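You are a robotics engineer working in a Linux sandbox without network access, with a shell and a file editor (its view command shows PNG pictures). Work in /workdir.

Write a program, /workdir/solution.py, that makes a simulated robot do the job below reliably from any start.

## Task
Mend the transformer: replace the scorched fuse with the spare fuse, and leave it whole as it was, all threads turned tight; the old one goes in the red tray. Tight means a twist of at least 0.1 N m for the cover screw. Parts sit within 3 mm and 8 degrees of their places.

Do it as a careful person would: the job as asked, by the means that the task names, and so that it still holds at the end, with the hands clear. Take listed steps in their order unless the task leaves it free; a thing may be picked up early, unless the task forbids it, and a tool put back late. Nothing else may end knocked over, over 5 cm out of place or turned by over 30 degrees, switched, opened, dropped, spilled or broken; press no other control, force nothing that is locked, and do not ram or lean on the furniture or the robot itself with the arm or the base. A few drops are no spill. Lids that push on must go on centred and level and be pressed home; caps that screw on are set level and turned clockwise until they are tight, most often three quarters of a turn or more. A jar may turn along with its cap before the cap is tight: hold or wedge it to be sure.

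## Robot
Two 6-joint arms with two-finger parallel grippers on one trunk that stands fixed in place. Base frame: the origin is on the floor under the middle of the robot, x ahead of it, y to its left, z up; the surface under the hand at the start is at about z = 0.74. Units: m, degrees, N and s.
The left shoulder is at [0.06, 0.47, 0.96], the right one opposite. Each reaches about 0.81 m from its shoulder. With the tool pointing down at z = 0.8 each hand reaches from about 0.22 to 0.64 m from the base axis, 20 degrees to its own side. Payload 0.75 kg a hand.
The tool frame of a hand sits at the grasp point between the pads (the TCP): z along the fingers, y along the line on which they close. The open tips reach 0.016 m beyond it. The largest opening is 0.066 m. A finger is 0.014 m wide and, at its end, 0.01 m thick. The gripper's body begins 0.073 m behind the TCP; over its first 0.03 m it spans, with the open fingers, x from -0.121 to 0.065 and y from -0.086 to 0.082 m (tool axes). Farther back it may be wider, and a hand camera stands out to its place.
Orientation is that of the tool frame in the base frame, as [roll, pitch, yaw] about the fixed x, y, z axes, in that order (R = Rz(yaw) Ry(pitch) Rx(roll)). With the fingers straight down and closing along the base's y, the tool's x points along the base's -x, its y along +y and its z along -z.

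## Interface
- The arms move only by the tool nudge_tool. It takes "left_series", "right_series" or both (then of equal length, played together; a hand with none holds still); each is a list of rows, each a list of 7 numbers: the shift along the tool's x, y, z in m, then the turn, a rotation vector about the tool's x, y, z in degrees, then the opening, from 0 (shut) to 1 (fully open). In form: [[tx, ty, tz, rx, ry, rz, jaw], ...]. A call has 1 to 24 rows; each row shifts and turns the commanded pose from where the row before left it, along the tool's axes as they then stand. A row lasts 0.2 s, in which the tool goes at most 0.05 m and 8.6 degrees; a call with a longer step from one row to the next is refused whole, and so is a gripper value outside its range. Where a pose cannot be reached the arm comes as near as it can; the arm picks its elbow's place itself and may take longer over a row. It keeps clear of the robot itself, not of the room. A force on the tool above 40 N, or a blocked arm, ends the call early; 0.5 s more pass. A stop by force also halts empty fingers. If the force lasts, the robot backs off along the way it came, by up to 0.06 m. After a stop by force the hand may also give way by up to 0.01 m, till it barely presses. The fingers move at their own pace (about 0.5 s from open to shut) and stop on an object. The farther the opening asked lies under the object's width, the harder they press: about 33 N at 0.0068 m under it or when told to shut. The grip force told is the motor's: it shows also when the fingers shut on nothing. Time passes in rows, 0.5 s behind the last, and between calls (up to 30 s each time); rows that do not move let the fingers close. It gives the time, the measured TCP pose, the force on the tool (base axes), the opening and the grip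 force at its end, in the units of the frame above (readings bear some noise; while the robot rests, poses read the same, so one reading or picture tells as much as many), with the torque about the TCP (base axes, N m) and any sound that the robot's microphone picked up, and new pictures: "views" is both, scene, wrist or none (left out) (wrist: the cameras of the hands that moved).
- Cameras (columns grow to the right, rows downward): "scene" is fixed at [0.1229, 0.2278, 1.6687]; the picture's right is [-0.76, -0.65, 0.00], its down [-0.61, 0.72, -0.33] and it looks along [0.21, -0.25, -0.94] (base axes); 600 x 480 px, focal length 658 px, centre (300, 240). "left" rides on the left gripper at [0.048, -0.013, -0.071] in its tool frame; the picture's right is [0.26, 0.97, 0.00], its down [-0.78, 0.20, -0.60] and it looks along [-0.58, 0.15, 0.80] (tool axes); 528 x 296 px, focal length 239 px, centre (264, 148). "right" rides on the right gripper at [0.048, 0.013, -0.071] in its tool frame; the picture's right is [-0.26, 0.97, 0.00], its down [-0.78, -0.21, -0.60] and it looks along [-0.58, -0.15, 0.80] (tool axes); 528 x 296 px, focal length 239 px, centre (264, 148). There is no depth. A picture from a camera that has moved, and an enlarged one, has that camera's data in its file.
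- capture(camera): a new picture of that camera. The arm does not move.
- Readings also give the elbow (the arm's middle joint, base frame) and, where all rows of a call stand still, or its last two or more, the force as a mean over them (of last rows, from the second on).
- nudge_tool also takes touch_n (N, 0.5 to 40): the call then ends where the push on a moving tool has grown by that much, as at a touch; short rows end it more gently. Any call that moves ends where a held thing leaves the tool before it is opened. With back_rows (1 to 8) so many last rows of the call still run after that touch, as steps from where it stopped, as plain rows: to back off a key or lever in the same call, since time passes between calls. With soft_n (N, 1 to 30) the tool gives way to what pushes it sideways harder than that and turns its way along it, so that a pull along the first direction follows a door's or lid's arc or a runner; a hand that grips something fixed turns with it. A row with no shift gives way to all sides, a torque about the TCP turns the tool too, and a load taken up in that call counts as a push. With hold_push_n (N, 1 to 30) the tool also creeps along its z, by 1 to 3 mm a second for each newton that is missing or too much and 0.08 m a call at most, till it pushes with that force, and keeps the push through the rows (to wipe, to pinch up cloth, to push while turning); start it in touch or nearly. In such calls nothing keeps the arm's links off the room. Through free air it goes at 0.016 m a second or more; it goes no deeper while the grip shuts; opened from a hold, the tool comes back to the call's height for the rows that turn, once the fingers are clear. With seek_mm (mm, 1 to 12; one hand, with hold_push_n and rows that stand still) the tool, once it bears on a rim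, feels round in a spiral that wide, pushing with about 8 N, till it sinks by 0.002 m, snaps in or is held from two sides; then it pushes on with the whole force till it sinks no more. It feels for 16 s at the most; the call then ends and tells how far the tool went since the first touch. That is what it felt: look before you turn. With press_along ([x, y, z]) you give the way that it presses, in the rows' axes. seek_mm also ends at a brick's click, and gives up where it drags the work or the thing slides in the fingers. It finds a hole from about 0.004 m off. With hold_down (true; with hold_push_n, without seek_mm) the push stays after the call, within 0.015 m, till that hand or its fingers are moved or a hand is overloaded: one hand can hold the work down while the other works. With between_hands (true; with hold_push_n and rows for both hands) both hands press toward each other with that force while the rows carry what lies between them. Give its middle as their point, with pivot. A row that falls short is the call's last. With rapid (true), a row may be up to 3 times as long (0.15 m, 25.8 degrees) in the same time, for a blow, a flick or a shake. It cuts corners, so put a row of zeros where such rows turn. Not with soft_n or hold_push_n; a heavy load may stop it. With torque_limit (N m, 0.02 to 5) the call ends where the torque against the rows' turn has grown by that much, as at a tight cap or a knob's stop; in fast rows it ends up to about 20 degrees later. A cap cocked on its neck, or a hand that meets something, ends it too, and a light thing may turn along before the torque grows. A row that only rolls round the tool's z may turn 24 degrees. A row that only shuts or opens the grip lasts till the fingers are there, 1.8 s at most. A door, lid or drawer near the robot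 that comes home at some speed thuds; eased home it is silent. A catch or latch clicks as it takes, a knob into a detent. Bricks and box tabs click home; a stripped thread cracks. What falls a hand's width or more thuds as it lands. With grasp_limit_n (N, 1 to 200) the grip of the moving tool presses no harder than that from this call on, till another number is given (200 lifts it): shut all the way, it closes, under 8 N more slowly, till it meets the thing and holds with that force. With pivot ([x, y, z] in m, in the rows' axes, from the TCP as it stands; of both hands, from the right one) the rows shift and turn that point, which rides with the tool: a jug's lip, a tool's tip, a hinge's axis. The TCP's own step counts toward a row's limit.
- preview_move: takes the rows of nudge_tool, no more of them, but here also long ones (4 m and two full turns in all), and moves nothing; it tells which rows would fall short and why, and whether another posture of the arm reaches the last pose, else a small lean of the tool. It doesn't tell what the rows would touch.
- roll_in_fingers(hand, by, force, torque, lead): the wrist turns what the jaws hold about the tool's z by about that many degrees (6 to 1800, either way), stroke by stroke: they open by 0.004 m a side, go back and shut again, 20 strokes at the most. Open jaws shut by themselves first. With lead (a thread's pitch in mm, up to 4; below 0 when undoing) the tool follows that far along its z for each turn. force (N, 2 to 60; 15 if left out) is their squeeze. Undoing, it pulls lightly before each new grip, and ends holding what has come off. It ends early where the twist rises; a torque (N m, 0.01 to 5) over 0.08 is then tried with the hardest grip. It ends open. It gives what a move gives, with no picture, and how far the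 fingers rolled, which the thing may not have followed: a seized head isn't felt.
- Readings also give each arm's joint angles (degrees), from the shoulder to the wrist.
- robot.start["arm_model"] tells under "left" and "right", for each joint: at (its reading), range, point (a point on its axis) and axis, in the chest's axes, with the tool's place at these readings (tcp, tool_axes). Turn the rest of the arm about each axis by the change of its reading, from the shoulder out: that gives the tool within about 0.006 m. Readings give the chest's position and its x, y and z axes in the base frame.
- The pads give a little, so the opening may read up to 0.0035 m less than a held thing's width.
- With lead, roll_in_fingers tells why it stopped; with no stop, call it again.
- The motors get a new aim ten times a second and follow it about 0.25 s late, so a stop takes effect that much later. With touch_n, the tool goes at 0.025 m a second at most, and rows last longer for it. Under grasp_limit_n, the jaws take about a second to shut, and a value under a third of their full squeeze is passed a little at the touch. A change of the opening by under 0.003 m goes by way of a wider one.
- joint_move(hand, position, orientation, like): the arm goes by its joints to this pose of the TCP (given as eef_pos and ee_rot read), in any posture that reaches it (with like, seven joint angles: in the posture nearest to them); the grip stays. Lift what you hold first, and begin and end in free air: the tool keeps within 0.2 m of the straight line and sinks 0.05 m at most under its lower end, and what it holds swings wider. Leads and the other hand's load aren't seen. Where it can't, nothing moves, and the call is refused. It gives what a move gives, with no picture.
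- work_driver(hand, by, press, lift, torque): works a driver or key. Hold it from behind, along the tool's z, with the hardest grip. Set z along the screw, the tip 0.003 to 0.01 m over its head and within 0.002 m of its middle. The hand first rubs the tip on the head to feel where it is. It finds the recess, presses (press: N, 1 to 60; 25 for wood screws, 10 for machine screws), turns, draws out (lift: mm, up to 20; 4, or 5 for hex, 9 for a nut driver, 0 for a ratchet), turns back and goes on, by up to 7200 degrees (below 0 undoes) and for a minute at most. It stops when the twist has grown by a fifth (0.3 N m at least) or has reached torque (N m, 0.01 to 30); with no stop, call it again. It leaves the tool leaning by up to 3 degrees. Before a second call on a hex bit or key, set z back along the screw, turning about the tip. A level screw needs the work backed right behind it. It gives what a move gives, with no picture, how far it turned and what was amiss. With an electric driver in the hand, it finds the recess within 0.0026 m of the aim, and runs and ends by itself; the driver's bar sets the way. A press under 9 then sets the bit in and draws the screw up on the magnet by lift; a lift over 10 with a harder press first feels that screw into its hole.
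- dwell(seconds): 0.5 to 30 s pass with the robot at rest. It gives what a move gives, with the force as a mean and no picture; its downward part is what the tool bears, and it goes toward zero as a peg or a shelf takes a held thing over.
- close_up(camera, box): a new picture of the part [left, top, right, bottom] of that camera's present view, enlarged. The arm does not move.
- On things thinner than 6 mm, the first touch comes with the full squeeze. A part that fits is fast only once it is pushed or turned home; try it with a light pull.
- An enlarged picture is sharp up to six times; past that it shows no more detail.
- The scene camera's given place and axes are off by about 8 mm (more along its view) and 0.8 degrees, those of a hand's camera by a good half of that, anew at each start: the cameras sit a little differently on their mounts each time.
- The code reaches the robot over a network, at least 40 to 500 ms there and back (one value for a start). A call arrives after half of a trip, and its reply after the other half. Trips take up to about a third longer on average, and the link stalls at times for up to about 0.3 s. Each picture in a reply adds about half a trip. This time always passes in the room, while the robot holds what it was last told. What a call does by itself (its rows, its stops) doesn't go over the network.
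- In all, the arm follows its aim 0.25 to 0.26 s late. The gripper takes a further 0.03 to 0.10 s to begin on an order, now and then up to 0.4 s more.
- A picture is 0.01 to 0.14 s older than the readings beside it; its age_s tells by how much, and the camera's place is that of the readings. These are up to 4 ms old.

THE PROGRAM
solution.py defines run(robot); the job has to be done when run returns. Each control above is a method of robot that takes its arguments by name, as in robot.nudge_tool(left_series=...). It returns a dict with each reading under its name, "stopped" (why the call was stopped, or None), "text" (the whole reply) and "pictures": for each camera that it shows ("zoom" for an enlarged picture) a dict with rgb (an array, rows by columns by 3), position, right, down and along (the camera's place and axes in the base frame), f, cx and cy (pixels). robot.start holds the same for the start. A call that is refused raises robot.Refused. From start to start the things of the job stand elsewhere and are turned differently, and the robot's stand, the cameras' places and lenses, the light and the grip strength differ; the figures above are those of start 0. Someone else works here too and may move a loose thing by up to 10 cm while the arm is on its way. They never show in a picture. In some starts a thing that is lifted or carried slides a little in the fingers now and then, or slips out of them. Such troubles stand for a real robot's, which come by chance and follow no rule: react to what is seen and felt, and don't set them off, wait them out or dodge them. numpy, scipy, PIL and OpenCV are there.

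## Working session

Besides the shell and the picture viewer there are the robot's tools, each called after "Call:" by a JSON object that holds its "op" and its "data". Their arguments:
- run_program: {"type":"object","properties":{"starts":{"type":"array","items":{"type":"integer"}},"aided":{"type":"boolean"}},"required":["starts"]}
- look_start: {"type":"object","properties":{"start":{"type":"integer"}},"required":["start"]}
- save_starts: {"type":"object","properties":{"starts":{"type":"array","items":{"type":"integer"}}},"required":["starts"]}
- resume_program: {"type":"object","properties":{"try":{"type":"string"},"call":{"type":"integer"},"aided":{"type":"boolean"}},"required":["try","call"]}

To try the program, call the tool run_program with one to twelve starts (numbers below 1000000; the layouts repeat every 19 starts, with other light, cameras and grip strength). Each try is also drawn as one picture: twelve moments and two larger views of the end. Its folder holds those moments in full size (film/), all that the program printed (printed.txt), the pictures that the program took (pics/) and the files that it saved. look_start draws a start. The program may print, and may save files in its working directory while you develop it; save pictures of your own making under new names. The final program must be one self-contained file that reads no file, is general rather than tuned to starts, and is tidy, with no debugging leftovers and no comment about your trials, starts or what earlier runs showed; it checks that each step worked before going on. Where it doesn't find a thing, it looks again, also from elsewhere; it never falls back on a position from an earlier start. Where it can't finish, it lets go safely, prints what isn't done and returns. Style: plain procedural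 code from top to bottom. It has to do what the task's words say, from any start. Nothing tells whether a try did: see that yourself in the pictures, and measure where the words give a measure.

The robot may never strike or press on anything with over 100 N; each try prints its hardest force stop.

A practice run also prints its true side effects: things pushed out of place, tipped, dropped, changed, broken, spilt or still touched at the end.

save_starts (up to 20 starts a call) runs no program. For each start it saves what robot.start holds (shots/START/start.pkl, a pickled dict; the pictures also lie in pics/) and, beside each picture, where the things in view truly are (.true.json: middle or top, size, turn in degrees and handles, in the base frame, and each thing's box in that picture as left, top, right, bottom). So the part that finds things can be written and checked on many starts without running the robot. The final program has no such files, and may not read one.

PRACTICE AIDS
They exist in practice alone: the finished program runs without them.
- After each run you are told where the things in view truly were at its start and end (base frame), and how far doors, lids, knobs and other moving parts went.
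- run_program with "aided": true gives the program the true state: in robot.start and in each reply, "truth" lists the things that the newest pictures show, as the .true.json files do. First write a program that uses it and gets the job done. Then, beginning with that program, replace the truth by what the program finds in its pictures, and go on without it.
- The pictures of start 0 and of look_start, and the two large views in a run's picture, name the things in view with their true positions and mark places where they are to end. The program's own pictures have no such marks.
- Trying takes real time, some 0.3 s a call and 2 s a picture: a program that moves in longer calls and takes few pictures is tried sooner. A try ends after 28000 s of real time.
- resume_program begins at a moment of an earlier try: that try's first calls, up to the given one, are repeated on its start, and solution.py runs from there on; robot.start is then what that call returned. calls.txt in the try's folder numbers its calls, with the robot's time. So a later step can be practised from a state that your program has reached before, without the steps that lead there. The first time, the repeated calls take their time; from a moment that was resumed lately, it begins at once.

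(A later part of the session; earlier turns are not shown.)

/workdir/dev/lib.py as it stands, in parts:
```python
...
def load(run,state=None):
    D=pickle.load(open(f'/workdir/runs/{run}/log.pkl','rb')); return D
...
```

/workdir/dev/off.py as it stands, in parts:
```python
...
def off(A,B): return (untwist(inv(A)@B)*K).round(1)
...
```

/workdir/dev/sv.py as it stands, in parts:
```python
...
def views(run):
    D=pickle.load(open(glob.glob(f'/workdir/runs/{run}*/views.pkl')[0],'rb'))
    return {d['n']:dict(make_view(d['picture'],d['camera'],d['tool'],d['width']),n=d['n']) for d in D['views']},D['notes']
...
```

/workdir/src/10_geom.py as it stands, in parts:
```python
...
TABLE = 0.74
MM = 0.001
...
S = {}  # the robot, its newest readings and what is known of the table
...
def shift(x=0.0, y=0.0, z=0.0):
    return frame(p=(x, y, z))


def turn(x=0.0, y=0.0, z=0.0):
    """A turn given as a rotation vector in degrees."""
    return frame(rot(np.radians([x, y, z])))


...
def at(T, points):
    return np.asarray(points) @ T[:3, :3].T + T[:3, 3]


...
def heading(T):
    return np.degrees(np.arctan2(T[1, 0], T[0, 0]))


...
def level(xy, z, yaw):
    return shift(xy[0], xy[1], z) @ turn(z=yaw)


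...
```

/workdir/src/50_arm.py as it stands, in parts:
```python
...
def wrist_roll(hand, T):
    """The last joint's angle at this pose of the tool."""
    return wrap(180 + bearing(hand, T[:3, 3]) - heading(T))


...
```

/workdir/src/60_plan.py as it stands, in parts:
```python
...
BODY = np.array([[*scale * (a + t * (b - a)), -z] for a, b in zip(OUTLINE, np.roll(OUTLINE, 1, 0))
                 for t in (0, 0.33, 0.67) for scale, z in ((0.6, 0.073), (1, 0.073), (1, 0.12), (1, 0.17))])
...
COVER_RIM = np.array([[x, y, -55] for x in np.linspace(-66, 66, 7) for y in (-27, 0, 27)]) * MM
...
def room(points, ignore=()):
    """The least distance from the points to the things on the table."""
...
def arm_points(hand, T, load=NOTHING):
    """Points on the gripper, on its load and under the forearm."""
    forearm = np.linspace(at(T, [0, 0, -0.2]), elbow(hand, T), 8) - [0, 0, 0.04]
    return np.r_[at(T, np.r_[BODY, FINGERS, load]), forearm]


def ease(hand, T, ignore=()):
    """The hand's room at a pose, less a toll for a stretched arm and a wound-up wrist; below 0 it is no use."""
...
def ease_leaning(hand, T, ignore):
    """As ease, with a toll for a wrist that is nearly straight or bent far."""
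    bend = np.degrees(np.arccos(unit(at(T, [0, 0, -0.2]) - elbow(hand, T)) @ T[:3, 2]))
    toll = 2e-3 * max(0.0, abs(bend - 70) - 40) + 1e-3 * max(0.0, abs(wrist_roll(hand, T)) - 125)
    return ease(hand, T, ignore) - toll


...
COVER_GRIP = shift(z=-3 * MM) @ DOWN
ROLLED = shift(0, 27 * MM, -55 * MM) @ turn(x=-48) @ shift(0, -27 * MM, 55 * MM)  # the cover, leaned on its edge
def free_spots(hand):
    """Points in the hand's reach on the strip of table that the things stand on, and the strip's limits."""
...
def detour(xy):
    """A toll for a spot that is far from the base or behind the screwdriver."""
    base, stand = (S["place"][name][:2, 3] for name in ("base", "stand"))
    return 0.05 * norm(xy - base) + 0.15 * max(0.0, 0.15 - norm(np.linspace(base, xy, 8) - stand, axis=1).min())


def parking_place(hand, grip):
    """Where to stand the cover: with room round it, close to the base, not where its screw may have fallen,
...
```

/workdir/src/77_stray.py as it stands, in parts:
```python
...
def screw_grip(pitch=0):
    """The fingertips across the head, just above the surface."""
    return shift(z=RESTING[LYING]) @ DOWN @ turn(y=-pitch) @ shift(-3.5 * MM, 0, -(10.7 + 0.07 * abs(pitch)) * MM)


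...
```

```bash
cd /workdir; ls -d runs/*227* *227* 2>/dev/null; d=$(ls -d runs/077*227* 2>/dev/null); ls $d | head -20; grep -nE "rolling place|TROUBLE|leaning|borne|rolled|parking|STOPPED|relay screw" $d/out.txt | cut -c1-260 | head -60
```

```text
runs/077_start227
calls.txt
film
film.png
out.txt
pics
printed.txt
solution.py
state_bin_old_fuse.pkl
state_close_transformer.pkl
state_find_things.pkl
state_fit_spare.pkl
state_open_transformer.pkl
views.pkl
108:147 t260 parking 0.037 841
230:281 t447 STOPPED stopped in row 11 (right hand): the held thing left the tool; the commanded pose is now the measured one
231:281 t447 TROUBLE close_transformer the right arm was stopped on its way: stopped in row 11 (right hand): the held thing left the tool; the commanded pose is now the measured one [cover [0.284, -0.227, 0.767] y-66 t90] [base [0.355, -0.171, 0.768] y-78 t0] 
247:304 t470 rolling place -0.015 [ 0.26 -0.18  0.8 ] 180.0 54.404
254:318 t505 leaning [-5.76 -0.85 -1.6   0.33  0.41  1.26] [24.1, 21.1, 0.0, 149.0, 103.3, 46.7, -78.0] 0 [cover [0.256, -0.213, 0.778] y174 t140]
255:320 t507 borne [-6.24 -1.03 -1.47  0.03  0.5   1.45] F=[-2.7, -2.3, 5.8] Tz=0.1 w=54.1  [cover [0.255, -0.214, 0.778] y174 t140]
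256:322 t511 rolled [  2.43 -62.58  -4.08  -0.48   1.14  -0.77] [cover [0.254, -0.237, 0.767] y176 t180]
270:342 t533 rolling place -0.012 [ 0.26 -0.18  0.8 ] 180.0 55.085
277:354 t559 leaning [-2.59  0.89 -0.3   0.05 -0.34  1.48] [25.3, 20.1, 0.0, 147.7, 100.2, 44.4, -73.5] 0 [cover [0.255, -0.212, 0.779] y177 t132]
278:356 t560 borne [-3.09  0.91 -0.42  0.15 -0.24  1.48] F=[0.4, 0.5, 9.2] Tz=-0.05 w=53.5  [cover [0.255, -0.212, 0.779] y177 t132]
279:358 t564 rolled [ -0.91 -64.11  -5.2   -0.82   0.91   0.65] [cover [0.254, -0.245, 0.767] y177 t90]
293:379 t587 rolling place -0.012 [ 0.26 -0.18  0.8 ] 180.0 54.84
300:390 t609 leaning [-4.43  1.92 -0.82  0.11  0.29  1.16] [24.5, 20.9, 0.0, 147.6, 100.0, 46.0, -73.7] 0 [cover [0.257, -0.211, 0.778] y175 t42]
301:392 t611 borne [-5.49  1.29 -0.29  0.01  0.77  1.24] F=[-1.4, -0.6, 6.8] Tz=0.14 w=54.2  [cover [0.256, -0.212, 0.779] y175 t42]
302:394 t615 rolled [  1.2  -62.44  -4.44  -0.51   0.35  -0.13] [cover [0.255, -0.233, 0.767] y178 t0]
316:415 t637 parking -0.005 1069
339:445 t680 relay screw 180 210 -0.014
340:447 t684 TROUBLE close_transformer the cover screw is out of reach [cover [0.271, -0.2, 0.767] y103 t0] [base [0.355, -0.171, 0.768] y-78 t0] [screw [0.324, -0.198, 0.748] y158 t180] [spare [0.36, -0.193, 0.772] y-78 t11] [scorched [0.342, 0.03, 0.749] y-1
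355:464 t704 relay screw 180 210 -0.014
356:466 t708 TROUBLE close_transformer the cover screw is out of reach [cover [0.271, -0.2, 0.767] y103 t0] [base [0.355, -0.171, 0.768] y-78 t0] [screw [0.324, -0.198, 0.748] y158 t180] [spare [0.36, -0.193, 0.772] y-78 t11] [scorched [0.342, 0.03, 0.749] y-1
371:483 t727 relay screw 180 210 -0.013
372:485 t731 TROUBLE close_transformer the cover screw is out of reach [cover [0.271, -0.2, 0.767] y103 t0] [base [0.355, -0.171, 0.768] y-78 t0] [screw [0.324, -0.198, 0.748] y158 t180] [spare [0.36, -0.193, 0.772] y-78 t11] [scorched [0.342, 0.03, 0.749] y-1
387:502 t751 relay screw 180 210 -0.013
388:504 t754 TROUBLE close_transformer the cover screw is out of reach [cover [0.271, -0.2, 0.767] y103 t0] [base [0.355, -0.171, 0.768] y-78 t0] [screw [0.324, -0.198, 0.748] y158 t180] [spare [0.36, -0.193, 0.772] y-78 t11] [scorched [0.342, 0.03, 0.749] y-1
403:521 t774 relay screw 180 210 -0.014
404:523 t778 TROUBLE close_transformer the cover screw is out of reach [cover [0.271, -0.2, 0.767] y103 t0] [base [0.355, -0.171, 0.768] y-78 t0] [screw [0.324, -0.198, 0.748] y158 t180] [spare [0.36, -0.193, 0.772] y-78 t11] [scorched [0.342, 0.03, 0.749] y-1
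```

```bash
cd /workdir; d=runs/077_start227; sed -n 225,345p $d/out.txt | cut -c1-220; tail -30 $d/out.txt | cut -c1-300; head -12 $d/out.txt | cut -c1-260
```

```text
273 t437 locate 1.0 [ 0.9  0.3  0.   0.   0.  -0.1]
276 t440 locate 1.0 [ 0.4  0.  -0.   0.1  0.2 -0.1]
278 t442 cover in hand 1.0 [0.  0.2 0.2 0.5 0.3 0.2] F=[-2.0, -1.6, 4.5] Tz=0.03 w=53.6  [cover [0.271, -0.23, 0.768] y-78 t0]
280 t443 cover in hand 1.0 [ 0.1 -0.  -0.1 -0.1  0.1  0.1] F=[-0.2, -1.5, -7.0] Tz=-0.04 w=53.6  [cover [0.271, -0.231, 0.786] y-78 t0]
280 t443 skim [ 0.35 -0.15  0.81] [ 0  0  0 55 55 55 55 55 55 55]
281 t447 STOPPED stopped in row 11 (right hand): the held thing left the tool; the commanded pose is now the measured one
281 t447 TROUBLE close_transformer the right arm was stopped on its way: stopped in row 11 (right hand): the held thing left the tool; the commanded pose is now the measured one [cover [0.284, -0.227, 0.767] y-66 t90] [b
283 t449 travel right [ 0.34 -0.21  0.9 ] z 0.897 room 0.025
285 t451 recognise cover [np.float64(0.62), np.float64(0.27)] [ 0.28 -0.21  0.79]
285 t451 travel right [ 0.31 -0.27  0.93] z 0.898 room 0.025
287 t453 recognise cover [np.float64(1.09), np.float64(0.33), np.float64(0.0)] [ 0.28 -0.22  0.79]
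287 t453 travel right [ 0.29 -0.24  0.84] z 0.86 room 0.023
289 t456 locate 0.993 [ 2.5  1.   0.4  0.1 -0.2 -0.1]
290 t456 upright 0.0 0.0 [cover [0.284, -0.227, 0.767] y-66 t90] [screw [0.323, -0.208, 0.748] y159 t180]
290 t456 travel right [ 0.3  -0.26  0.89] z 0.86 room 0.022
292 t458 recognise cover [np.float64(0.92), np.float64(0.0)] [ 0.28 -0.22  0.79]
292 t458 travel right [ 0.28 -0.22  0.84] z 0.86 room 0.023
294 t460 locate 0.992 [ 2.7  2.7  0.3  0.  -0.3 -0. ]
296 t462 locate 1.0 [-0.  -0.5 -0.4  0.1 -0.2 -0.1]
300 t466 locate 0.984 [ 0.2 -0.2 -0.4  0.2 -0.1 -0.1]
302 t468 cover in hand 0.973 [ 0.  -0.3 -0.1  0.2 -0.1 -0.5] F=[3.3, 3.8, 6.6] Tz=0.03 w=54.6  [cover [0.283, -0.227, 0.767] y-66 t90]
304 t470 cover in hand 0.956 [ 0.1 -0.   0.  -0.1  0.1  0.1] F=[-0.9, 0.0, -8.1] Tz=0.06 w=54.6  [cover [0.284, -0.226, 0.786] y-65 t90]
304 t470 rolling place -0.015 [ 0.26 -0.18  0.8 ] 180.0 54.404
304 t470 skim [ 0.26 -0.19  0.81] [ 0  0  0  0  0  0  0  0  0 60 60 60 60 60 60 60 60 60 60 60 60 60 60 60 60 60 60 60 60 60 60 60 60]
307 t491 cover in hand 0.867 [ 0.2  0.2  0.3 -0.  -0.4 -0.2] F=[-3.9, -6.3, 0.7] Tz=-0.06 w=54.6  [cover [0.259, -0.189, 0.855] y175 t90]
307 t491 offset [ 1.3  0.3 88.3 -0.8 -0.  -0.2] F=[-3.9, -6.3, 0.7] Tz=-0.06 w=54.6 
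312 t497 cover in hand 0.912 [ 0.2 -0.   0.1 -0.   0.1  0. ] F=[0.4, 1.7, 4.1] Tz=0.01 w=54.6  [cover [0.26, -0.19, 0.812] y175 t89]
314 t499 cover in hand 0.964 [ 0.2 -0.  -0.   0.2  0.1  0.1] F=[0.7, 1.7, 3.2] Tz=0.07 w=54.6  [cover [0.261, -0.188, 0.797] y175 t89]
316 t500 cover in hand 0.991 [ 0.1  0.   0.  -0.   0.   0. ] F=[2.9, 1.9, 3.9] Tz=0.0 w=54.6  [cover [0.261, -0.189, 0.785] y175 t89]
318 t505 leaning [-5.76 -0.85 -1.6   0.33  0.41  1.26] [24.1, 21.1, 0.0, 149.0, 103.3, 46.7, -78.0] 0 [cover [0.256, -0.213, 0.778] y174 t140]
320 t507 borne [-6.24 -1.03 -1.47  0.03  0.5   1.45] F=[-2.7, -2.3, 5.8] Tz=0.1 w=54.1  [cover [0.255, -0.214, 0.778] y174 t140]
322 t511 rolled [  2.43 -62.58  -4.08  -0.48   1.14  -0.77] [cover [0.254, -0.237, 0.767] y176 t180]
323 t513 travel right [ 0.22 -0.24  0.89] z 0.98 room 0.02
325 t517 recognise cover [np.float64(0.87), np.float64(0.57), np.float64(0.3)] [ 0.26 -0.23  0.79]
325 t517 travel right [ 0.24 -0.23  0.84] z 0.86 room 0.023
327 t520 locate 0.946 [-0.1  2.9 -0.1 -0.   0.1 -0. ]
328 t520 upright 0.0 0.04 [cover [0.254, -0.237, 0.767] y176 t180] [screw [0.323, -0.201, 0.748] y158 t180]
328 t520 travel right [ 0.22 -0.23  0.89] z 0.86 room 0.023
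330 t522 recognise cover [np.float64(0.84), np.float64(0.35), np.float64(0.15)] [ 0.25 -0.23  0.79]
330 t522 travel right [ 0.25 -0.23  0.84] z 0.86 room 0.023
332 t524 locate 0.91 [-0.9  4.7  0.3 -0.   0.1 -0.1]
335 t527 locate 0.969 [ 0.3  0.2  0.1 -0.1  0.1  0. ]
338 t530 locate 0.899 [-0.5  0.7 -0.  -0.2  0.2 -0.1]
340 t531 cover in hand 0.895 [-0.1  0.4  0.1 -0.9  0.3  0.1] F=[1.2, 0.8, 8.7] Tz=-0.05 w=53.5  [cover [0.254, -0.239, 0.768] y176 t180]
342 t533 cover in hand 0.973 [ 0.   0.1  0.1 -0.4 -0.  -0. ] F=[0.1, -0.6, -7.2] Tz=0.07 w=53.5  [cover [0.255, -0.237, 0.786] y176 t179]
342 t533 rolling place -0.012 [ 0.26 -0.18  0.8 ] 180.0 55.085
342 t533 skim [ 0.26 -0.18  0.81] [ 0 55 60 60 60]
344 t546 cover in hand 0.812 [ 0.2 -0.1 -0.5  1.1 -0.3 -0.1] F=[-5.7, -7.2, -1.8] Tz=0.07 w=53.5  [cover [0.256, -0.191, 0.845] y176 t179]
344 t546 offset [ 2.9  1.2 76.7  1.4 -1.1  0.3] F=[-5.7, -7.2, -1.8] Tz=0.07 w=53.5 
348 t550 cover in hand 0.705 [ 0.1 -0.1  0.   0.4  0.2  0. ] F=[0.2, 1.7, 3.3] Tz=-0.07 w=53.5  [cover [0.261, -0.189, 0.815] y175 t180]
350 t552 cover in hand 0.946 [-0.1  0.1  0.4 -1.2  0.2  0. ] F=[1.3, 2.2, 4.0] Tz=0.04 w=53.5  [cover [0.258, -0.189, 0.798] y175 t180]
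352 t554 cover in hand 0.938 [-0.   0.   0.1 -0.3 -0.  -0. ] F=[-3.0, -5.7, 2.4] Tz=-0.04 w=53.5  [cover [0.258, -0.189, 0.784] y175 t179]
354 t559 leaning [-2.59  0.89 -0.3   0.05 -0.34  1.48] [25.3, 20.1, 0.0, 147.7, 100.2, 44.4, -73.5] 0 [cover [0.255, -0.212, 0.779] y177 t132]
356 t560 borne [-3.09  0.91 -0.42  0.15 -0.24  1.48] F=[0.4, 0.5, 9.2] Tz=-0.05 w=53.5  [cover [0.255, -0.212, 0.779] y177 t132]
358 t564 rolled [ -0.91 -64.11  -5.2   -0.82   0.91   0.65] [cover [0.254, -0.245, 0.767] y177 t90]
359 t567 travel right [ 0.22 -0.24  0.89] z 0.98 room 0.02
361 t570 recognise cover [np.float64(0.74), np.float64(0.55), np.float64(0.29)] [ 0.25 -0.24  0.8 ]
361 t570 travel right [ 0.23 -0.24  0.84] z 0.842 room 0.024
363 t572 locate 0.956 [ 0.2  3.6 -0.8 -0.1  0.1  0. ]
364 t572 upright 0.0 0.089 [cover [0.254, -0.245, 0.767] y177 t90] [screw [0.324, -0.201, 0.748] y158 t180]
364 t572 travel right [ 0.21 -0.24  0.89] z 0.86 room 0.023
366 t574 recognise cover [np.float64(0.72), np.float64(0.31), np.float64(0.16)] [ 0.25 -0.24  0.8 ]
366 t574 travel right [ 0.25 -0.24  0.84] z 0.842 room 0.024
368 t577 locate 0.975 [-1.3  4.6 -0.6 -0.1  0.1 -0.1]
371 t579 locate 0.976 [-0.   0.7 -0.3 -0.1  0.2  0. ]
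375 t583 locate 0.898 [-0.3  0.7 -0.4 -0.3  0.3 -0. ]
377 t585 cover in hand 0.92 [-0.   0.1  0.1 -0.1  0.3  0.1] F=[-0.6, -0.5, 4.8] Tz=0.07 w=54.2  [cover [0.254, -0.244, 0.767] y178 t90]
379 t587 cover in hand 0.982 [ 0.1 -0.   0.1  0.1 -0.  -0. ] F=[-0.3, -1.1, -8.2] Tz=-0.03 w=54.2  [cover [0.256, -0.242, 0.787] y178 t90]
379 t587 rolling place -0.012 [ 0.26 -0.18  0.8 ] 180.0 54.84
379 t587 skim [ 0.26 -0.18  0.81] [ 0  0 55 60 60 60 60]
381 t597 cover in hand 0.805 [ 0.  -0.  -0.1  0.1 -0.  -0. ] F=[-5.6, -6.4, -1.3] Tz=0.06 w=54.2  [cover [0.258, -0.191, 0.846] y176 t91]
381 t597 offset [ 3.3  1.2 79.2  0.6 -0.6  0.5] F=[-5.6, -6.4, -1.3] Tz=0.06 w=54.2 
384 t600 cover in hand 0.973 [ 0.1  0.1  0.2 -0.6 -0.  -0. ] F=[0.7, 1.0, 4.0] Tz=-0.03 w=54.2  [cover [0.264, -0.19, 0.812] y175 t90]
386 t602 cover in hand 0.991 [ 0.  -0.  -0.1  0.3  0.1  0.1] F=[1.5, 1.0, 3.4] Tz=0.02 w=54.2  [cover [0.26, -0.189, 0.797] y175 t91]
388 t604 cover in hand 0.991 [ 0.  -0.   0.   0.   0.1  0. ] F=[0.5, 2.0, 3.0] Tz=-0.07 w=54.2  [cover [0.261, -0.189, 0.784] y175 t91]
390 t609 leaning [-4.43  1.92 -0.82  0.11  0.29  1.16] [24.5, 20.9, 0.0, 147.6, 100.0, 46.0, -73.7] 0 [cover [0.257, -0.211, 0.778] y175 t42]
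392 t611 borne [-5.49  1.29 -0.29  0.01  0.77  1.24] F=[-1.4, -0.6, 6.8] Tz=0.14 w=54.2  [cover [0.256, -0.212, 0.779] y175 t42]
394 t615 rolled [  1.2  -62.44  -4.44  -0.51   0.35  -0.13] [cover [0.255, -0.233, 0.767] y178 t0]
395 t617 travel right [ 0.22 -0.24  0.89] z 0.98 room 0.02
397 t620 recognise cover [np.float64(0.84), np.float64(0.54), np.float64(0.27)] [ 0.26 -0.22  0.79]
397 t620 travel right [ 0.24 -0.23  0.84] z 0.86 room 0.023
399 t623 locate 0.972 [-0.2  3.  -0.6 -0.1  0.1 -0. ]
400 t623 upright 0.23 0.0 [cover [0.255, -0.233, 0.767] y178 t0] [screw [0.324, -0.198, 0.748] y158 t180]
400 t623 travel right [ 0.22 -0.23  0.89] z 0.86 room 0.023
402 t625 recognise cover [np.float64(0.84), np.float64(0.56), np.float64(0.29)] [ 0.26 -0.22  0.79]
402 t625 travel right [ 0.26 -0.22  0.84] z 0.86 room 0.023
404 t627 locate 0.95 [ 0.1  4.6  0.3 -0.7  0.5 -0. ]
408 t631 locate 0.953 [ 0.1 -0.2  0.1 -0.  -0.  -0.1]
411 t634 locate 0.914 [-1.   0.6  0.3 -0.1 -0.2 -0.1]
413 t636 cover in hand 0.904 [ 0.   0.3 -0.3 -0.5 -0.3  0.1] F=[1.8, 0.8, 4.8] Tz=-0.03 w=53.7  [cover [0.255, -0.233, 0.767] y178 t0]
415 t637 cover in hand 0.957 [ 0.   0.  -0.  -0.1 -0.   0. ] F=[-1.1, -0.1, -7.5] Tz=0.03 w=53.7  [cover [0.255, -0.234, 0.787] y178 t0]
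415 t637 parking -0.005 1069
415 t637 skim [ 0.27 -0.2   0.81] [ 0  0  0  0 55 55 55 55 55 55  0  0  0  0  0  0  0  0  0  0  0  0  0]
418 t647 cover in hand 0.974 [-0.1  0.3 -0.1 -0.3  0.2  0. ] F=[-4.9, -5.5, 0.4] Tz=0.07 w=53.7  [cover [0.269, -0.203, 0.787] y103 t1]
418 t647 offset [-1.4  1.7 19.6  0.5  0.4  0.4] F=[-4.9, -5.5, 0.4] Tz=0.07 w=53.7 
423 t652 cover in hand 0.991 [-0.1  0.  -0.  -0.  -0.  -0. ] F=[-0.3, -0.1, 3.0] Tz=-0.08 w=53.7  [cover [0.27, -0.201, 0.785] y103 t1]
426 t656 cover in hand 0.94 [-0.  -0.1 -0.2  0.4  0.  -0. ] F=[0.3, 1.3, 4.9] Tz=-0.05 w=53.7  [cover [0.271, -0.2, 0.768] y103 t0]
426 t656 offset [-0.  -1.2  0.5  0.2  0.1  0. ] F=[0.3, 1.3, 4.9] Tz=-0.05 w=53.7 
429 t659 locate 0.85 [ 0.9 -0.1 -0.6 -0.  -0.1 -0. ]
429 t659 released [cover [0.271, -0.2, 0.767] y103 t0] [base [0.355, -0.171, 0.768] y-78 t0] [screw [0.324, -0.198, 0.748] y158 t180]
429 t659 travel right [ 0.28 -0.24  0.89] z 0.86 room 0.023
432 t666 recognise cover [np.float64(0.92), np.float64(0.05)] [ 0.27 -0.2   0.79]
432 t666 travel right [ 0.28 -0.24  0.83] z 0.86 room 0.023
434 t668 locate 0.953 [0.3 0.2 1.1 0.4 0.1 0. ]
435 t668 travel right [ 0.26 -0.22  0.96] z 0.86 room 0.023
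437 t672 locate 0.75 [ 3.1 -2.6 -1.  -0.3 -0.1  0. ]
438 t672 spot 0.502 180 (array([ 304.65, -197.05,  785.41]), 0) [screw [0.324, -0.198, 0.748] y158 t180]
438 t672 travel right [ 0.31 -0.19  0.87] z 0.867 room 0.025
440 t676 locate 0.976 [-4.5 -0.1  0.2  0.1  1.  -0.4]
441 t676 spot 0.0 0 None [screw [0.324, -0.198, 0.748] y158 t180]
441 t676 travel right [ 0.28 -0.22  0.91] z 0.867 room 0.025
443 t678 spot 0.556 180 (array([ 319.24, -186.71,  745.52]), 0) [screw [0.324, -0.198, 0.748] y158 t180]
443 t678 travel right [ 0.32 -0.18  0.83] z 0.84 room 0.024
445 t680 spot 0.552 180 (array([ 323.62, -190.59,  741.18]), 0) [screw [0.324, -0.198, 0.748] y158 t180]
445 t680 relay screw 180 210 -0.014
447 t684 TROUBLE close_transformer the cover screw is out of reach [cover [0.271, -0.2, 0.767] y103 t0] [base [0.355, -0.171, 0.768] y-78 t0] [screw [0.324, -0.198, 0.748] y158 t180] [spare [0.36, -0.193, 0.772] y-78 t11
449 t687 travel right [ 0.28 -0.23  0.89] z 0.89 room 0.025
451 t690 recognise cover [np.float64(0.94), np.float64(0.09)] [ 0.27 -0.19  0.79]
451 t690 travel right [ 0.28 -0.24  0.84] z 0.86 room 0.023
453 t692 locate 0.968 [-1.4 -0.4  0.6  0.2 -0.8 -0.2]
454 t692 travel right [ 0.26 -0.21  0.96] z 0.86 room 0.023
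491 t739 locate 0.957 [-1.2 -0.1  0.7  0.1 -0.6 -0. ]
492 t739 travel right [ 0.26 -0.22  0.96] z 0.86 room 0.023
494 t743 locate 0.82 [ 3.9 -1.8 -0.7 -0.5 -0.2  0. ]
495 t743 spot 0.482 180 (array([ 303.77, -198.22,  785.68]), 0) [screw [0.324, -0.198, 0.748] y158 t180]
495 t743 travel right [ 0.31 -0.2   0.87] z 0.867 room 0.025
497 t746 locate 0.976 [-4.3 -0.4 -0.5 -0.1  0.6 -0.3]
498 t746 spot 0.0 0 None [screw [0.324, -0.198, 0.748] y158 t180]
498 t746 travel right [ 0.28 -0.22  0.91] z 0.864 room 0.025
500 t748 spot 0.541 180 (array([ 319.25, -188.69,  745.48]), 0) [screw [0.324, -0.198, 0.748] y158 t180]
500 t748 travel right [ 0.32 -0.19  0.83] z 0.84 room 0.024
502 t751 spot 0.589 180 (array([ 323.01, -192.59,  741.1 ]), 0) [screw [0.324, -0.198, 0.748] y158 t180]
502 t751 relay screw 180 210 -0.013
504 t754 TROUBLE close_transformer the cover screw is out of reach [cover [0.271, -0.2, 0.767] y103 t0] [base [0.355, -0.171, 0.768] y-78 t0] [screw [0.324, -0.198, 0.748] y158 t180] [spare [0.36, -0.193, 0.772] y-78 t11] [scorched [0.342, 0.03, 0.749] y-124 t1 old] [tray [0.345, 0.021, 0.752] y82 t
506 t757 travel right [ 0.28 -0.23  0.89] z 0.889 room 0.025
508 t760 recognise cover [np.float64(0.95), np.float64(0.06)] [ 0.27 -0.2   0.79]
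508 t760 travel right [ 0.28 -0.24  0.84] z 0.86 room 0.023
510 t762 locate 0.979 [-1.  -0.3  0.4  0.2 -0.5 -0.1]
511 t762 travel right [ 0.26 -0.21  0.96] z 0.86 room 0.023
513 t766 locate 0.692 [ 3.4 -2.  -0.4 -0.2 -0.1  0. ]
514 t766 spot 0.53 180 (array([ 305.42, -197.66,  785.94]), 0) [screw [0.324, -0.198, 0.748] y158 t180]
514 t766 travel right [ 0.31 -0.19  0.87] z 0.867 room 0.025
516 t769 locate 0.988 [-4.7 -0.3 -0.9 -0.2  0.5 -0.2]
517 t769 spot 0.0 0 None [screw [0.324, -0.198, 0.748] y158 t180]
517 t769 travel right [ 0.28 -0.22  0.91] z 0.862 room 0.025
519 t771 spot 0.545 180 (array([ 319.95, -189.24,  745.3 ]), 0) [screw [0.324, -0.198, 0.748] y158 t180]
519 t771 travel right [ 0.32 -0.19  0.83] z 0.84 room 0.024
521 t774 spot 0.574 180 (array([ 323.58, -192.68,  740.89]), 0) [screw [0.324, -0.198, 0.748] y158 t180]
521 t774 relay screw 180 210 -0.014
523 t778 TROUBLE close_transformer the cover screw is out of reach [cover [0.271, -0.2, 0.767] y103 t0] [base [0.355, -0.171, 0.768] y-78 t0] [screw [0.324, -0.198, 0.748] y158 t180] [spare [0.36, -0.193, 0.772] y-78 t11] [scorched [0.342, 0.03, 0.749] y-124 t1 old] [tray [0.345, 0.021, 0.752] y82 t
525 t780 travel right [ 0.25 -0.36  1.05] z 0.911 room 0.025
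0 t0 MARK find_things
2 t3 travel left [0.25 0.36 1.05] z 1.041 room 0.025
3 t6 travel right [ 0.25 -0.36  1.05] z 1.049 room 0.025
5 t8 travel left [0.3  0.32 1.08] z 1.056 room 0.025
7 t11 travel left [0.3  0.12 1.08] z 1.074 room 0.025
9 t13 mount left 1.0 [ 5.  -2.9  0.3 -0.1  0.  -0.2]
9 t13 travel left [0.25 0.36 1.05] z 1.05 room 0.025
10 t20 travel right [ 0.3  -0.32  1.08] z 1.05 room 0.025
12 t22 travel right [ 0.3  -0.12  1.08] z 1.079 room 0.025
14 t24 mount right 0.989 [ 4.9 -0.6  1.5 -0.   0.   0.2]
14 t24 travel right [ 0.25 -0.36  1.05] z 1.05 room 0.025
15 t30 recognise cover [np.float64(0.98), np.float64(0.96), np.float64(0.6), np.float64(0.54), np.float64(0.32), np.float64(0.17)] [ 0.35 -0.16  0.8 ]
```

```bash
cd /workdir; d=runs/077_start227; sed -n 12,24p $d/out.txt | cut -c1-300; ls $d/film; python3 - <<'E'
import pickle,numpy as np
np.set_printoptions(precision=3,suppress=True)
s=pickle.load(open('/workdir/runs/077_start227/state_close_transformer.pkl','rb'))
for k,X in s['place'].items(): print(k,X[:3,3],np.degrees(np.arctan2(X[1,0],X[0,0])).round())
E
cat dev/main.py | head -120
```

```text
15 t30 recognise cover [np.float64(0.98), np.float64(0.96), np.float64(0.6), np.float64(0.54), np.float64(0.32), np.float64(0.17)] [ 0.35 -0.16  0.8 ]
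15 t30 recognise tray [np.float64(0.95), np.float64(0.85), np.float64(0.6), np.float64(0.58), np.float64(0.56)] [0.36 0.02 0.75]
15 t30 recognise rest [np.float64(0.95), np.float64(0.69), np.float64(0.6), np.float64(0.48), np.float64(0.25), np.float64(0.14)] [0.2  0.08 0.76]
15 t30 recognise stand [np.float64(0.62), np.float64(0.4), np.float64(0.29), np.float64(0.13), np.float64(0.1), np.float64(0.09)] [ 0.34 -0.37  0.81]
15 t30 hand right
15 t30 MARK open_transformer
15 t30 travel right [ 0.36 -0.2   0.89] z 0.893 room 0.025
17 t44 recognise cover [np.float64(0.88), np.float64(0.09)] [ 0.35 -0.17  0.8 ]
17 t44 travel right [ 0.36 -0.21  0.84] z 0.86 room 0.023
19 t47 locate 1.0 [ 1.6  0.4 -0.   0.4  1.4  0.2]
20 t47 inspect 1.046 [ 0.84 -0.61] [screw [0.348, -0.161, 0.796] y-81 t0] [cover [0.348, -0.161, 0.772] y-81 t0]
20 t47 shortfall base 0.0 0.345 [0.32 4.93 0.05]
20 t47 stroke range (np.float64(0.069), np.int64(-120), np.int64(120))
00_0s.png
01_20s.png
02_76s.png
03_100s.png
04_132s.png
05_186s.png
06_233s.png
07_329s.png
08_409s.png
09_517s.png
10_719s.png
11_783s.png
_run=run
@spied
def run(robot):
    import traceback
    try: _run(robot)
    except Exception as e:
        say('EXC',' < '.join(f'{f.name}:{f.lineno}' for f in traceback.extract_tb(e.__traceback__)[::-1]),repr(e)); print('EXC',repr(e))Traceback (most recent call last):
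  File "<stdin>", line 4, in <module>
KeyError: 'place'
```

View /workdir/runs/077_start227/film/09_517s.png

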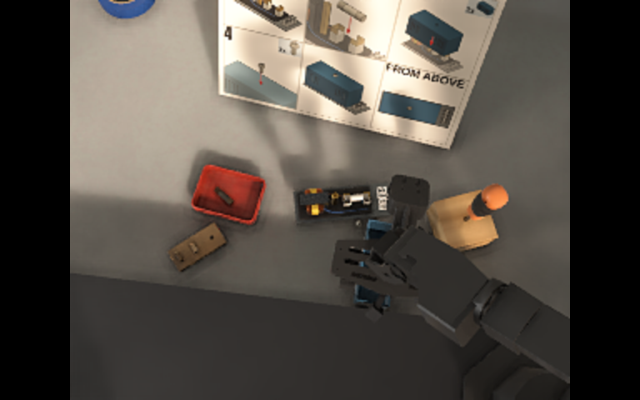

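View /workdir/runs/077_start227/film/10_719s.png

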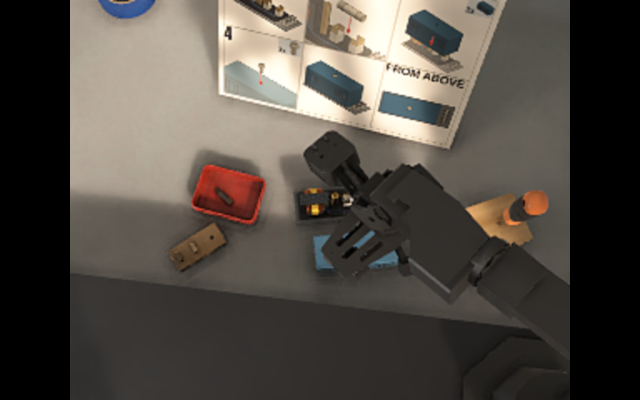

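```bash
cd /workdir; python3 - <<'E'
import pickle,numpy as np
np.set_printoptions(precision=3,suppress=True)
v=pickle.load(open('/workdir/runs/077_start227/views.pkl','rb'))
print(type(v),len(v)); 
x=v[-1] if isinstance(v,list) else v
print(x.keys() if hasattr(x,'keys') else x)
E
cat mk.sh; ls dev; grep -n "def tr" -A14 dev/*.py | head -40
```

```text
<class 'dict'> 2
dict_keys(['views', 'notes'])
#!/bin/bash
cd /workdir; cat src/[1-9]*.py dev/hook.py "$@" > solution.py; python3 -m pyflakes solution.py 2>/dev/null | grep -v -e redefinition -e 'imported but' | head; python3 -c "import ast;ast.parse(open('/workdir/solution.py').read())"
a1.py
a10.py
a11.py
a12.py
a2.py
a20.py
a21.py
a22.py
a3.py
a4.py
a5.py
a6.py
a7.py
a8.py
a9.py
b1.py
b2.py
b3.py
b4.py
b5.py
base0.py
check.py
ctl.py
ctl2.py
e1.py
e10.py
e2.py
e3.py
e4.py
e5.py
e6.py
e7.py
e8.py
e9.py
f1.py
f2.py
f3.py
f4.py
f5.py
f6.py
f7.py
f8.py
fing.py
g1.py
g10.py
g12.py
g13.py
g14.py
g15.py
g16.py
g17.py
g2.py
g3.py
g4.py
g5.py
g6.py
g7.py
g8.py
g9.py
h1.py
h2.py
h3.py
h4.py
hook.py
i1.py
i2.py
i3.py
i4.py
i5.py
i6.py
i7.py
kin.py
lg.sh
lib.py
lint.py
main.py
mfit.py
models.py
mont.py
mv.py
norm.py
off.py
pk.sh
sc1.py
sc2.py
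sc3.py
sc4.py
sc5.py
sd.py
sub.py
sv.py
util.py
vis0.py
vis1.py
vis2.py
dev/base0.py:24:def truth(name):
dev/base0.py-25-    for t in S.get('truth',S['robot'].start.get('truth',[])):
dev/base0.py-26-        if t['name']==name and 'centre' in t: return t
dev/base0.py-27-def send(h,rows,tag='',**kw):
dev/base0.py-28-    p,R=S['cmd'][h]
dev/base0.py-29-    for r in rows:
dev/base0.py-30-        p=p+R@np.array(r[:3]); R=R@ex(np.radians(r[3:6]))
dev/base0.py-31-    S['cmd'][h]=(p,R); S['jaw'][h]=rows[-1][6]
dev/base0.py-32-    r=S['robot'].nudge_tool(**{h+'_series':[[float(x) for x in r] for r in rows]},**kw)
dev/base0.py-33-    if r['stopped']: print('STOPPED',r['stopped'])
dev/base0.py-34-    return keep(r,tag)
dev/base0.py-35-def line(p0,R0,p1,R1,jaw,step=0.03,turn=7.0,nmin=1):
dev/base0.py-36-    w=rv(R0.T@R1); n=max(nmin,int(np.ceil(max(np.linalg.norm(p1-p0)/step,np.degrees(np.linalg.norm(w))/turn))))
dev/base0.py-37-    return [[*((R0@ex(w*i/n)).T@(p1-p0)/n),*np.degrees(w/n),jaw] for i in range(n)]
dev/base0.py-38-def cmd_to(h,p,R,jaw=None,step=0.03,**kw):
--
dev/hook.py:26:def tr(*names):
dev/hook.py-27-    return ' '.join(f"[{n} {t['centre']} y{t['yaw']:.0f} t{t['tilt']}{'' if t['n']>=DEV['n']-1 else ' old'}]" for n in names for k,t in DEV['truth'].items() if k.endswith(n) or k.startswith(n+' fuse'))
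dev/hook.py-28-def st(h): return f"F={reading(h,'force')} Tz={reading(h,'ft_torque')[2]} w={width(h)*1e3:.1f} {' '.join(S.get('sounds',[]))}"
dev/hook.py-29-def off(A,B): return (untwist(inv(A)@B)*K).round(1)
dev/hook.py-30-def mark(name,**kw):
dev/hook.py-31-    pickle.dump(dict(S={k:v for k,v in S.items() if k not in('robot','now')},n=DEV['n']+DEV['n0'],**kw),open(f'state_{name}.pkl','wb')); say('MARK',name)
dev/hook.py-32-def resume(robot,run,name):
dev/hook.py-33-    D=pickle.load(open(f'/workdir/runs/{run}/state_{name}.pkl','rb')); S.update(D['S']); S['robot']=robot; S['now']=robot.start; DEV['n0']=D['n']; return D
dev/hook.py-34-def dump(): pickle.dump(dict(views=DEV['views'],notes=DEV.get('notes',[])),open('views.pkl','wb'))
dev/hook.py-35-def spied(f):
dev/hook.py-36-    def g(robot):
dev/hook.py-37-        try: f(Spy(robot))
dev/hook.py-38-        finally: dump()
dev/hook.py-39-    return g
dev/hook.py-40-def shorts(hand):
--
dev/off.py:45:def tr(*a): return ''
--
dev/util.py:8:def tr(*names):
dev/util.py-9-    out=''
dev/util.py-10-    for n in names:
dev/util.py-11-        for t in S['truth']:
dev/util.py-12-            if n in t['name'] and 'centre' in t: out+=f" [{n} {t['centre']} y{t['yaw']} t{t['tilt']} {t['foot_top_z']}]"
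dev/util.py-13-    return out
```

```bash
cd /workdir; cat dev/off.py | head -60; cat > dev/r1.py <<'E'
import sys,pickle,numpy as np,time
sys.path.insert(0,'/workdir/dev')
src=''.join(open(f).read() for f in sorted(__import__('glob').glob('/workdir/src/[1-9]*.py')))
exec(src)
def say(*a): print(*a)
def tr(*a): return ''
np.set_printoptions(precision=3,suppress=True)
D=pickle.load(open('/workdir/runs/077_start227/state_close_transformer.pkl','rb')); S.update(D['S'])
for k,X in S['place'].items(): print(k,X[:3,3],round(heading(X)))
hand='right'
X=level([.26,-.18],TABLE+55*MM,180)
for g in (COVER_GRIP,turn(z=180)@COVER_GRIP):
  for y in (0,.02,.04,.064):
    T=X@shift(y=y)@ROLLED@g
    print(y,wrist_roll(hand,X@g).round(),room(arm_points(hand,T),['cover']),room(arm_points(hand,T),set(S['place'])-{'stand'}))
E
python3 dev/r1.py
```

```text
import sys,glob,os,pickle,time
for f in sorted(glob.glob('/workdir/src/[1-8]*.py')): exec(compile(open(f).read(),f,'exec'))
np.set_printoptions(precision=2,suppress=True,linewidth=200)
K=np.array([1e3,1e3,1e3,57.3,57.3,57.3])
def tool_of(st,h): return frame(Rotation.from_euler('xyz',st[h+'_ee_rot'],degrees=True).as_matrix(),st[h+'_eef_pos'])
def scene_cam(p): return frame(Rotation.from_matrix(np.c_[p['right'],p['down'],p['along']]).as_matrix(),p['position'])
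def survey_data(run):
    D=pickle.load(open(f'/workdir/runs/{run}/log.pkl','rb')); T=pickle.load(open(f'/workdir/runs/{run}/truth.pkl','rb')); st=D['start']
    cam={h:calibrate([st['pictures'][h]]+[l['reply']['pictures'][h] for l in D['log'][:4] if h in l['reply'].get('pictures',{})],h,st[h+'_gripper_width'])[0] for h in HANDS}
    V=[]
    for i,l in enumerate([dict(reply=st,state=st,tag='start')]+D['log']):
        for k,p in l['reply'].get('pictures',{}).items():
            if k=='scene': v=make_view(p,scene_cam(p))
            else:
                h=l['tag'] if k=='zoom' else k; t=tool_of(l['state'],h); v=make_view(p,t@cam[h],t,l['state'][h+'_gripper_width'])
            v['tag']=l['tag']; v['kind']=k; v['i']=i; V.append(v)
    return T,V
RUNS=sorted([os.path.basename(r) for r in glob.glob('/workdir/runs/01[567]_*')],key=lambda r:int(r.split('start')[1]))
def draw(v,X,model,s=2,im=None):
    if im is None: im=cv2.resize(v['rgb'],None,fx=s,fy=s,interpolation=cv2.INTER_CUBIC)
    P,N,E=contours(v,X,model)
    for u,e in zip(project(v,at(X,P)),E): cv2.circle(im,tuple(np.round(((u+0.5)*s-0.5)*16).astype(int)),12,(255,0,255) if e[0] else (0,255,0) if e[1] else (0,255,255),-1,cv2.LINE_AA,4)
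    return im
def rect(v,X,xr,yr,z,s=8,axes='xy',grid=True):
    gx,gy=np.meshgrid(np.arange(xr[0],xr[1],1/s),np.arange(yr[1],yr[0],-1/s))
    P={'xy':np.dstack([gx,gy,0*gx+z]),'xz':np.dstack([gx,0*gx+z,gy]),'yz':np.dstack([0*gx+z,gx,gy])}[axes]/1e3
    u=project(v,at(X,P)).astype(np.float32)
    im=cv2.remap(v['rgb'],u[...,0],u[...,1],cv2.INTER_CUBIC)
    if not grid: return im
    for x in range(int(np.ceil(xr[0]/5))*5,xr[1],5):
        for y in range(int(np.ceil(yr[0]/5))*5,yr[1],5):
            cv2.circle(im,(int((x-xr[0])*s),int((yr[1]-y)*s)),1,(0,255,0) if x%10==0 and y%10==0 else (0,160,255),-1)
        if x%10==0: cv2.putText(im,str(x),(int((x-xr[0])*s)-6,10),0,0.35,(0,255,0))
    for y in range(int(np.ceil(yr[0]/10))*10,yr[1],10): cv2.putText(im,str(y),(0,int((yr[1]-y)*s)+4),0,0.35,(0,255,0))
    return im
def label(im,t): cv2.putText(im,str(t),(3,14),0,0.45,(0,0,0),3); cv2.putText(im,str(t),(3,14),0,0.45,(255,255,0),1); return im
def show(ims,cols=2,name='v'):
    H=max(i.shape[0] for i in ims);W=max(i.shape[1] for i in ims); rows=(len(ims)+cols-1)//cols
    M=np.zeros((rows*H,cols*W,3),np.uint8)
    for k,i in enumerate(ims): M[k//cols*H:k//cols*H+i.shape[0],k%cols*W:k%cols*W+i.shape[1]]=i
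    cv2.imwrite(f'/workdir/tmp/{name}.png',M[...,::-1])
def say(*a): pass
def note(**k): pass
def off(A,B): return (untwist(inv(A)@B)*K).round(1)
def tr(*a): return ''
cover [ 0.273 -0.227  0.793] -73
base [ 0.351 -0.152  0.797] -73
tray [0.341 0.029 0.759] 87
rest [0.229 0.075 0.76 ] -46
stand [ 0.341 -0.365  0.807] 27Traceback (most recent call last):
  File "/workdir/dev/r1.py", line 15, in <module>
    print(y,wrist_roll(hand,X@g).round(),room(arm_points(hand,T),['cover']),room(arm_points(hand,T),set(S['place'])-{'stand'}))
            ~~~~~~~~~~^^^^^^^^^^
  File "<string>", line 522, in wrist_roll
  File "<string>", line 516, in bearing
  File "<string>", line 511, in shoulder
KeyError: 'now'
```

```bash
cd /workdir; sed -n 1,60p src/50_arm.py; sed -i "s/^hand='right'/hand='right'; S['now']=pickle.load(open(sorted(__import__('glob').glob('\/workdir\/shots\/*\/start.pkl'))[0],'rb'))/" dev/r1.py; python3 dev/r1.py
```

```text
# ---------------------------------------------------------------- the arms

JOINTS = [0, 1, 3, 4, 5, 6]
SLACK = np.radians([0.22, 1.65, 0.5, 0.15, 0.3, 0.22])  # how far friction lets each joint's aim reverse unanswered
OPEN, AJAR, NARROW, SHUT = 1.0, 0.4, 0.3, 0.0
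STILL = np.eye(4)
TIPS = 16 * MM  # from the TCP to the fingertips


def reading(hand, name):
    return S["now"][f"{hand}_{name}"]


def read_pose(hand):
    axes = Rotation.from_euler("xyz", reading(hand, "ee_rot"), degrees=True).as_matrix()
    return frame(axes, reading(hand, "eef_pos"))


def tool(hand):
    """The tool's pose, corrected for what is known of the joints' zero errors."""
    return advanced(read_pose(hand), jacobian(hand) @ S["zero"][hand])


def width(hand):
    return reading(hand, "gripper_width")


def push(hand):
    """The upward force on the tool."""
    return reading(hand, "force")[2]


def heard(word):
    return any(word in line for line in S["sounds"])


def shoulder(hand):
    return np.array(S["model"][hand]["point"][1]) + S["now"]["chest position"]


def bearing(hand, point):
    """The direction from the shoulder to a point (degrees)."""
    d = point[:2] - shoulder(hand)[:2]
    return np.degrees(np.arctan2(d[1], d[0]))


def wrist_roll(hand, T):
    """The last joint's angle at this pose of the tool."""
    return wrap(180 + bearing(hand, T[:3, 3]) - heading(T))


def stretch(hand, T):
    """How far the wrist is from the shoulder; the arm is straight at 0.61 m."""
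    return norm(at(T, [0, 0, -0.2]) - shoulder(hand))


def within_reach(hand, T, limit=0.575):
    """The pose, leaned outward about the TCP as far as it takes to reach it."""
    a = np.radians(bearing(hand, T[:3, 3]))
    for angle in range(0, 46):
cover [ 0.273 -0.227  0.793] -73
base [ 0.351 -0.152  0.797] -73
tray [0.341 0.029 0.759] 87
rest [0.229 0.075 0.76 ] -46
stand [ 0.341 -0.365  0.807] 27
0 55.0 -0.005200291699315497 -0.005200291699315497
0.02 55.0 -0.013909603901490271 -0.013909603901490271
0.04 55.0 -0.012454494299247394 -0.012454494299247394
0.064 55.0 -0.010137641102844062 -0.010137641102844062
0 -125.0 -0.009171145190952391 -0.009171145190952391
0.02 -125.0 -0.009935130957196732 -0.009935130957196732
0.04 -125.0 -0.007893843416339925 -0.007893843416339925
0.064 -125.0 -0.0074672948045022905 -0.0074672948045022905
```

```bash
cd /workdir; cat >> dev/r1.py <<'E'
print('----')
grip=COVER_GRIP
spots, near, far = free_spots(hand)
print(near,far,len(spots))
R=[]
t=time.time()
for xy in spots:
  for yaw in range(0,360,15):
    X=level(xy,TABLE+55*MM,yaw)
    body = at(X @ ROLLED @ grip, BODY)
    swept = np.r_[at(X, COVER_RIM), at(X @ shift(y=0.06), COVER_RIM), body[body[:, 2] < TABLE + 0.05]]
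    inside = min(swept[:, 0].min() - near + 0.04, far + 0.04 - swept[:, 0].max(), 0.55 - abs(swept[:, 1]).max())
    a=(inside, room(swept, ["cover"]), ease(hand, X @ grip, ["cover"]),ease_leaning(hand, X @ ROLLED @ grip, ["cover"]),ease_leaning(hand, X @shift(y=.064)@ ROLLED @ grip, ["cover"]))
    R.append((min(a),*xy,yaw,*a,detour(xy),wrist_roll(hand,X@grip)))
R=np.array(R); print(time.time()-t)
print(R[np.argsort(-R[:,0])[:25]])
E
python3 dev/r1.py | sed -n '/----/,$p'
```

```text
----
0.21 0.4074360004715987 438
52.66575074195862
[[  -0.001    0.26    -0.29     0.       0.024    0.01     0.007   -0.001
     0.002    0.014 -138.014]
 [  -0.001    0.26    -0.26     0.       0.024    0.001    0.02    -0.001
     0.013    0.01  -133.602]
 [  -0.002    0.26    -0.275    0.       0.024    0.006    0.011   -0.002
     0.013    0.012 -135.726]
 [  -0.003    0.26    -0.245    0.       0.024   -0.003    0.029   -0.003
     0.013    0.007 -131.632]
 [  -0.005    0.26    -0.305    0.       0.024   -0.003   -0.005    0.001
    -0.002    0.016 -140.48 ]
 [  -0.006    0.27    -0.29     0.       0.034    0.001   -0.003   -0.006
     0.001    0.015 -139.401]
 [  -0.007    0.28    -0.23    15.       0.024   -0.007    0.032   -0.006
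    -0.007    0.005 -147.509]
 [  -0.008    0.26    -0.23     0.       0.024   -0.008    0.036    0.001
     0.013    0.006 -129.803]
 [  -0.008    0.27    -0.275    0.       0.034   -0.004    0.006   -0.008
     0.01     0.013 -137.122]
 [  -0.009    0.27    -0.275  285.       0.016   -0.004    0.018   -0.008
    -0.009    0.013  -62.122]
 [  -0.01     0.27    -0.035  165.       0.014   -0.01     0.024    0.004
    -0.006    0.007   79.236]
 [  -0.01     0.27    -0.05   165.       0.014   -0.01     0.027    0.008
    -0.006    0.007   78.44 ]
 [  -0.011    0.27    -0.305    0.       0.034   -0.008   -0.011   -0.008
    -0.006    0.017 -141.846]
 [  -0.011    0.27    -0.23   165.       0.014    0.002    0.037   -0.011
    -0.005    0.006   63.816]
 [  -0.011    0.27    -0.26     0.       0.034   -0.008    0.011   -0.011
     0.01     0.01  -135.   ]
 [  -0.011    0.27    -0.245  165.       0.014   -0.009    0.022   -0.011
    -0.005    0.008   61.976]
 [  -0.012    0.28    -0.215   15.       0.024   -0.012    0.036   -0.001
    -0.005    0.005 -145.784]
 [  -0.012    0.26    -0.245  180.       0.024   -0.003    0.031   -0.012
    -0.005    0.007   48.368]
 [  -0.012    0.27    -0.215  165.       0.014   -0.003    0.038   -0.012
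    -0.005    0.005   65.53 ]
 [  -0.012    0.26    -0.215    0.       0.024   -0.012    0.036    0.01
     0.012    0.006 -128.105]
 [  -0.012    0.26    -0.275  285.       0.026   -0.       0.023   -0.008
    -0.012    0.012  -60.726]
 [  -0.012    0.28    -0.245   15.       0.024   -0.003    0.018   -0.012
    -0.008    0.008 -149.356]
 [  -0.012    0.26    -0.26   270.       0.028   -0.012    0.034   -0.007
     0.006    0.01   -43.602]
 [  -0.012    0.27    -0.185   15.       0.014   -0.01     0.036   -0.002
    -0.012    0.004 -141.381]
 [  -0.012    0.28    -0.29   300.       0.014   -0.011    0.006   -0.008
    -0.012    0.016  -80.713]]
```

```bash
cd /workdir; cat > dev/r2.py <<'E'
import sys,pickle,numpy as np,time,glob
exec(open('/workdir/dev/off.py').read())
def say(*a): print(*a)
np.set_printoptions(precision=3,suppress=True)
D=pickle.load(open('/workdir/runs/077_start227/state_close_transformer.pkl','rb')); S.update(D['S'])
hand='right'; S['now']=pickle.load(open(sorted(glob.glob('/workdir/shots/*/start.pkl'))[0],'rb'))
S['place']['cover']=level([.271,-.194],.793,103)
X=level([.3236,-.1915],.741,0)
for ign in ([],['cover']):
    print(ign,np.array([ease_leaning(hand,X@turn(z=a)@screw_grip(-15),ign) for a in range(0,360,30)]))
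S['strewn']=[np.array([.284,-.22]),X[:2,3]]
P=parking_place(hand,COVER_GRIP); print(P[:3,3],heading(P))
S['place']['cover']=P
print(np.array([ease_leaning(hand,X@turn(z=a)@screw_grip(-15),[]) for a in range(0,360,30)]))
S['strewn']=[np.array([.284,-.22]),X[:2,3],X[:2,3],np.array([.26,-.18]),np.array([.254,-.24])]
P=parking_place(hand,COVER_GRIP); print(P[:3,3],heading(P))
E
python3 dev/r2.py
```

```text
[] [-0.026 -0.555 -0.562 -0.043 -0.025 -0.027 -0.019 -0.017 -0.024 -0.024 -0.021 -0.017]
['cover'] [-0.022 -0.555 -0.562 -0.043 -0.025 -0.027 -0.019 -0.017 -0.024 -0.024 -0.021 -0.017]
parking 0.0037132358765427503 891
[ 0.26  -0.185  0.795] 103.0
[-0.026 -0.555 -0.562 -0.043 -0.025 -0.027 -0.019 -0.017 -0.024 -0.024 -0.021 -0.017]
parking -0.001771361130452495 891
[ 0.26  -0.2    0.795] 103.0
```

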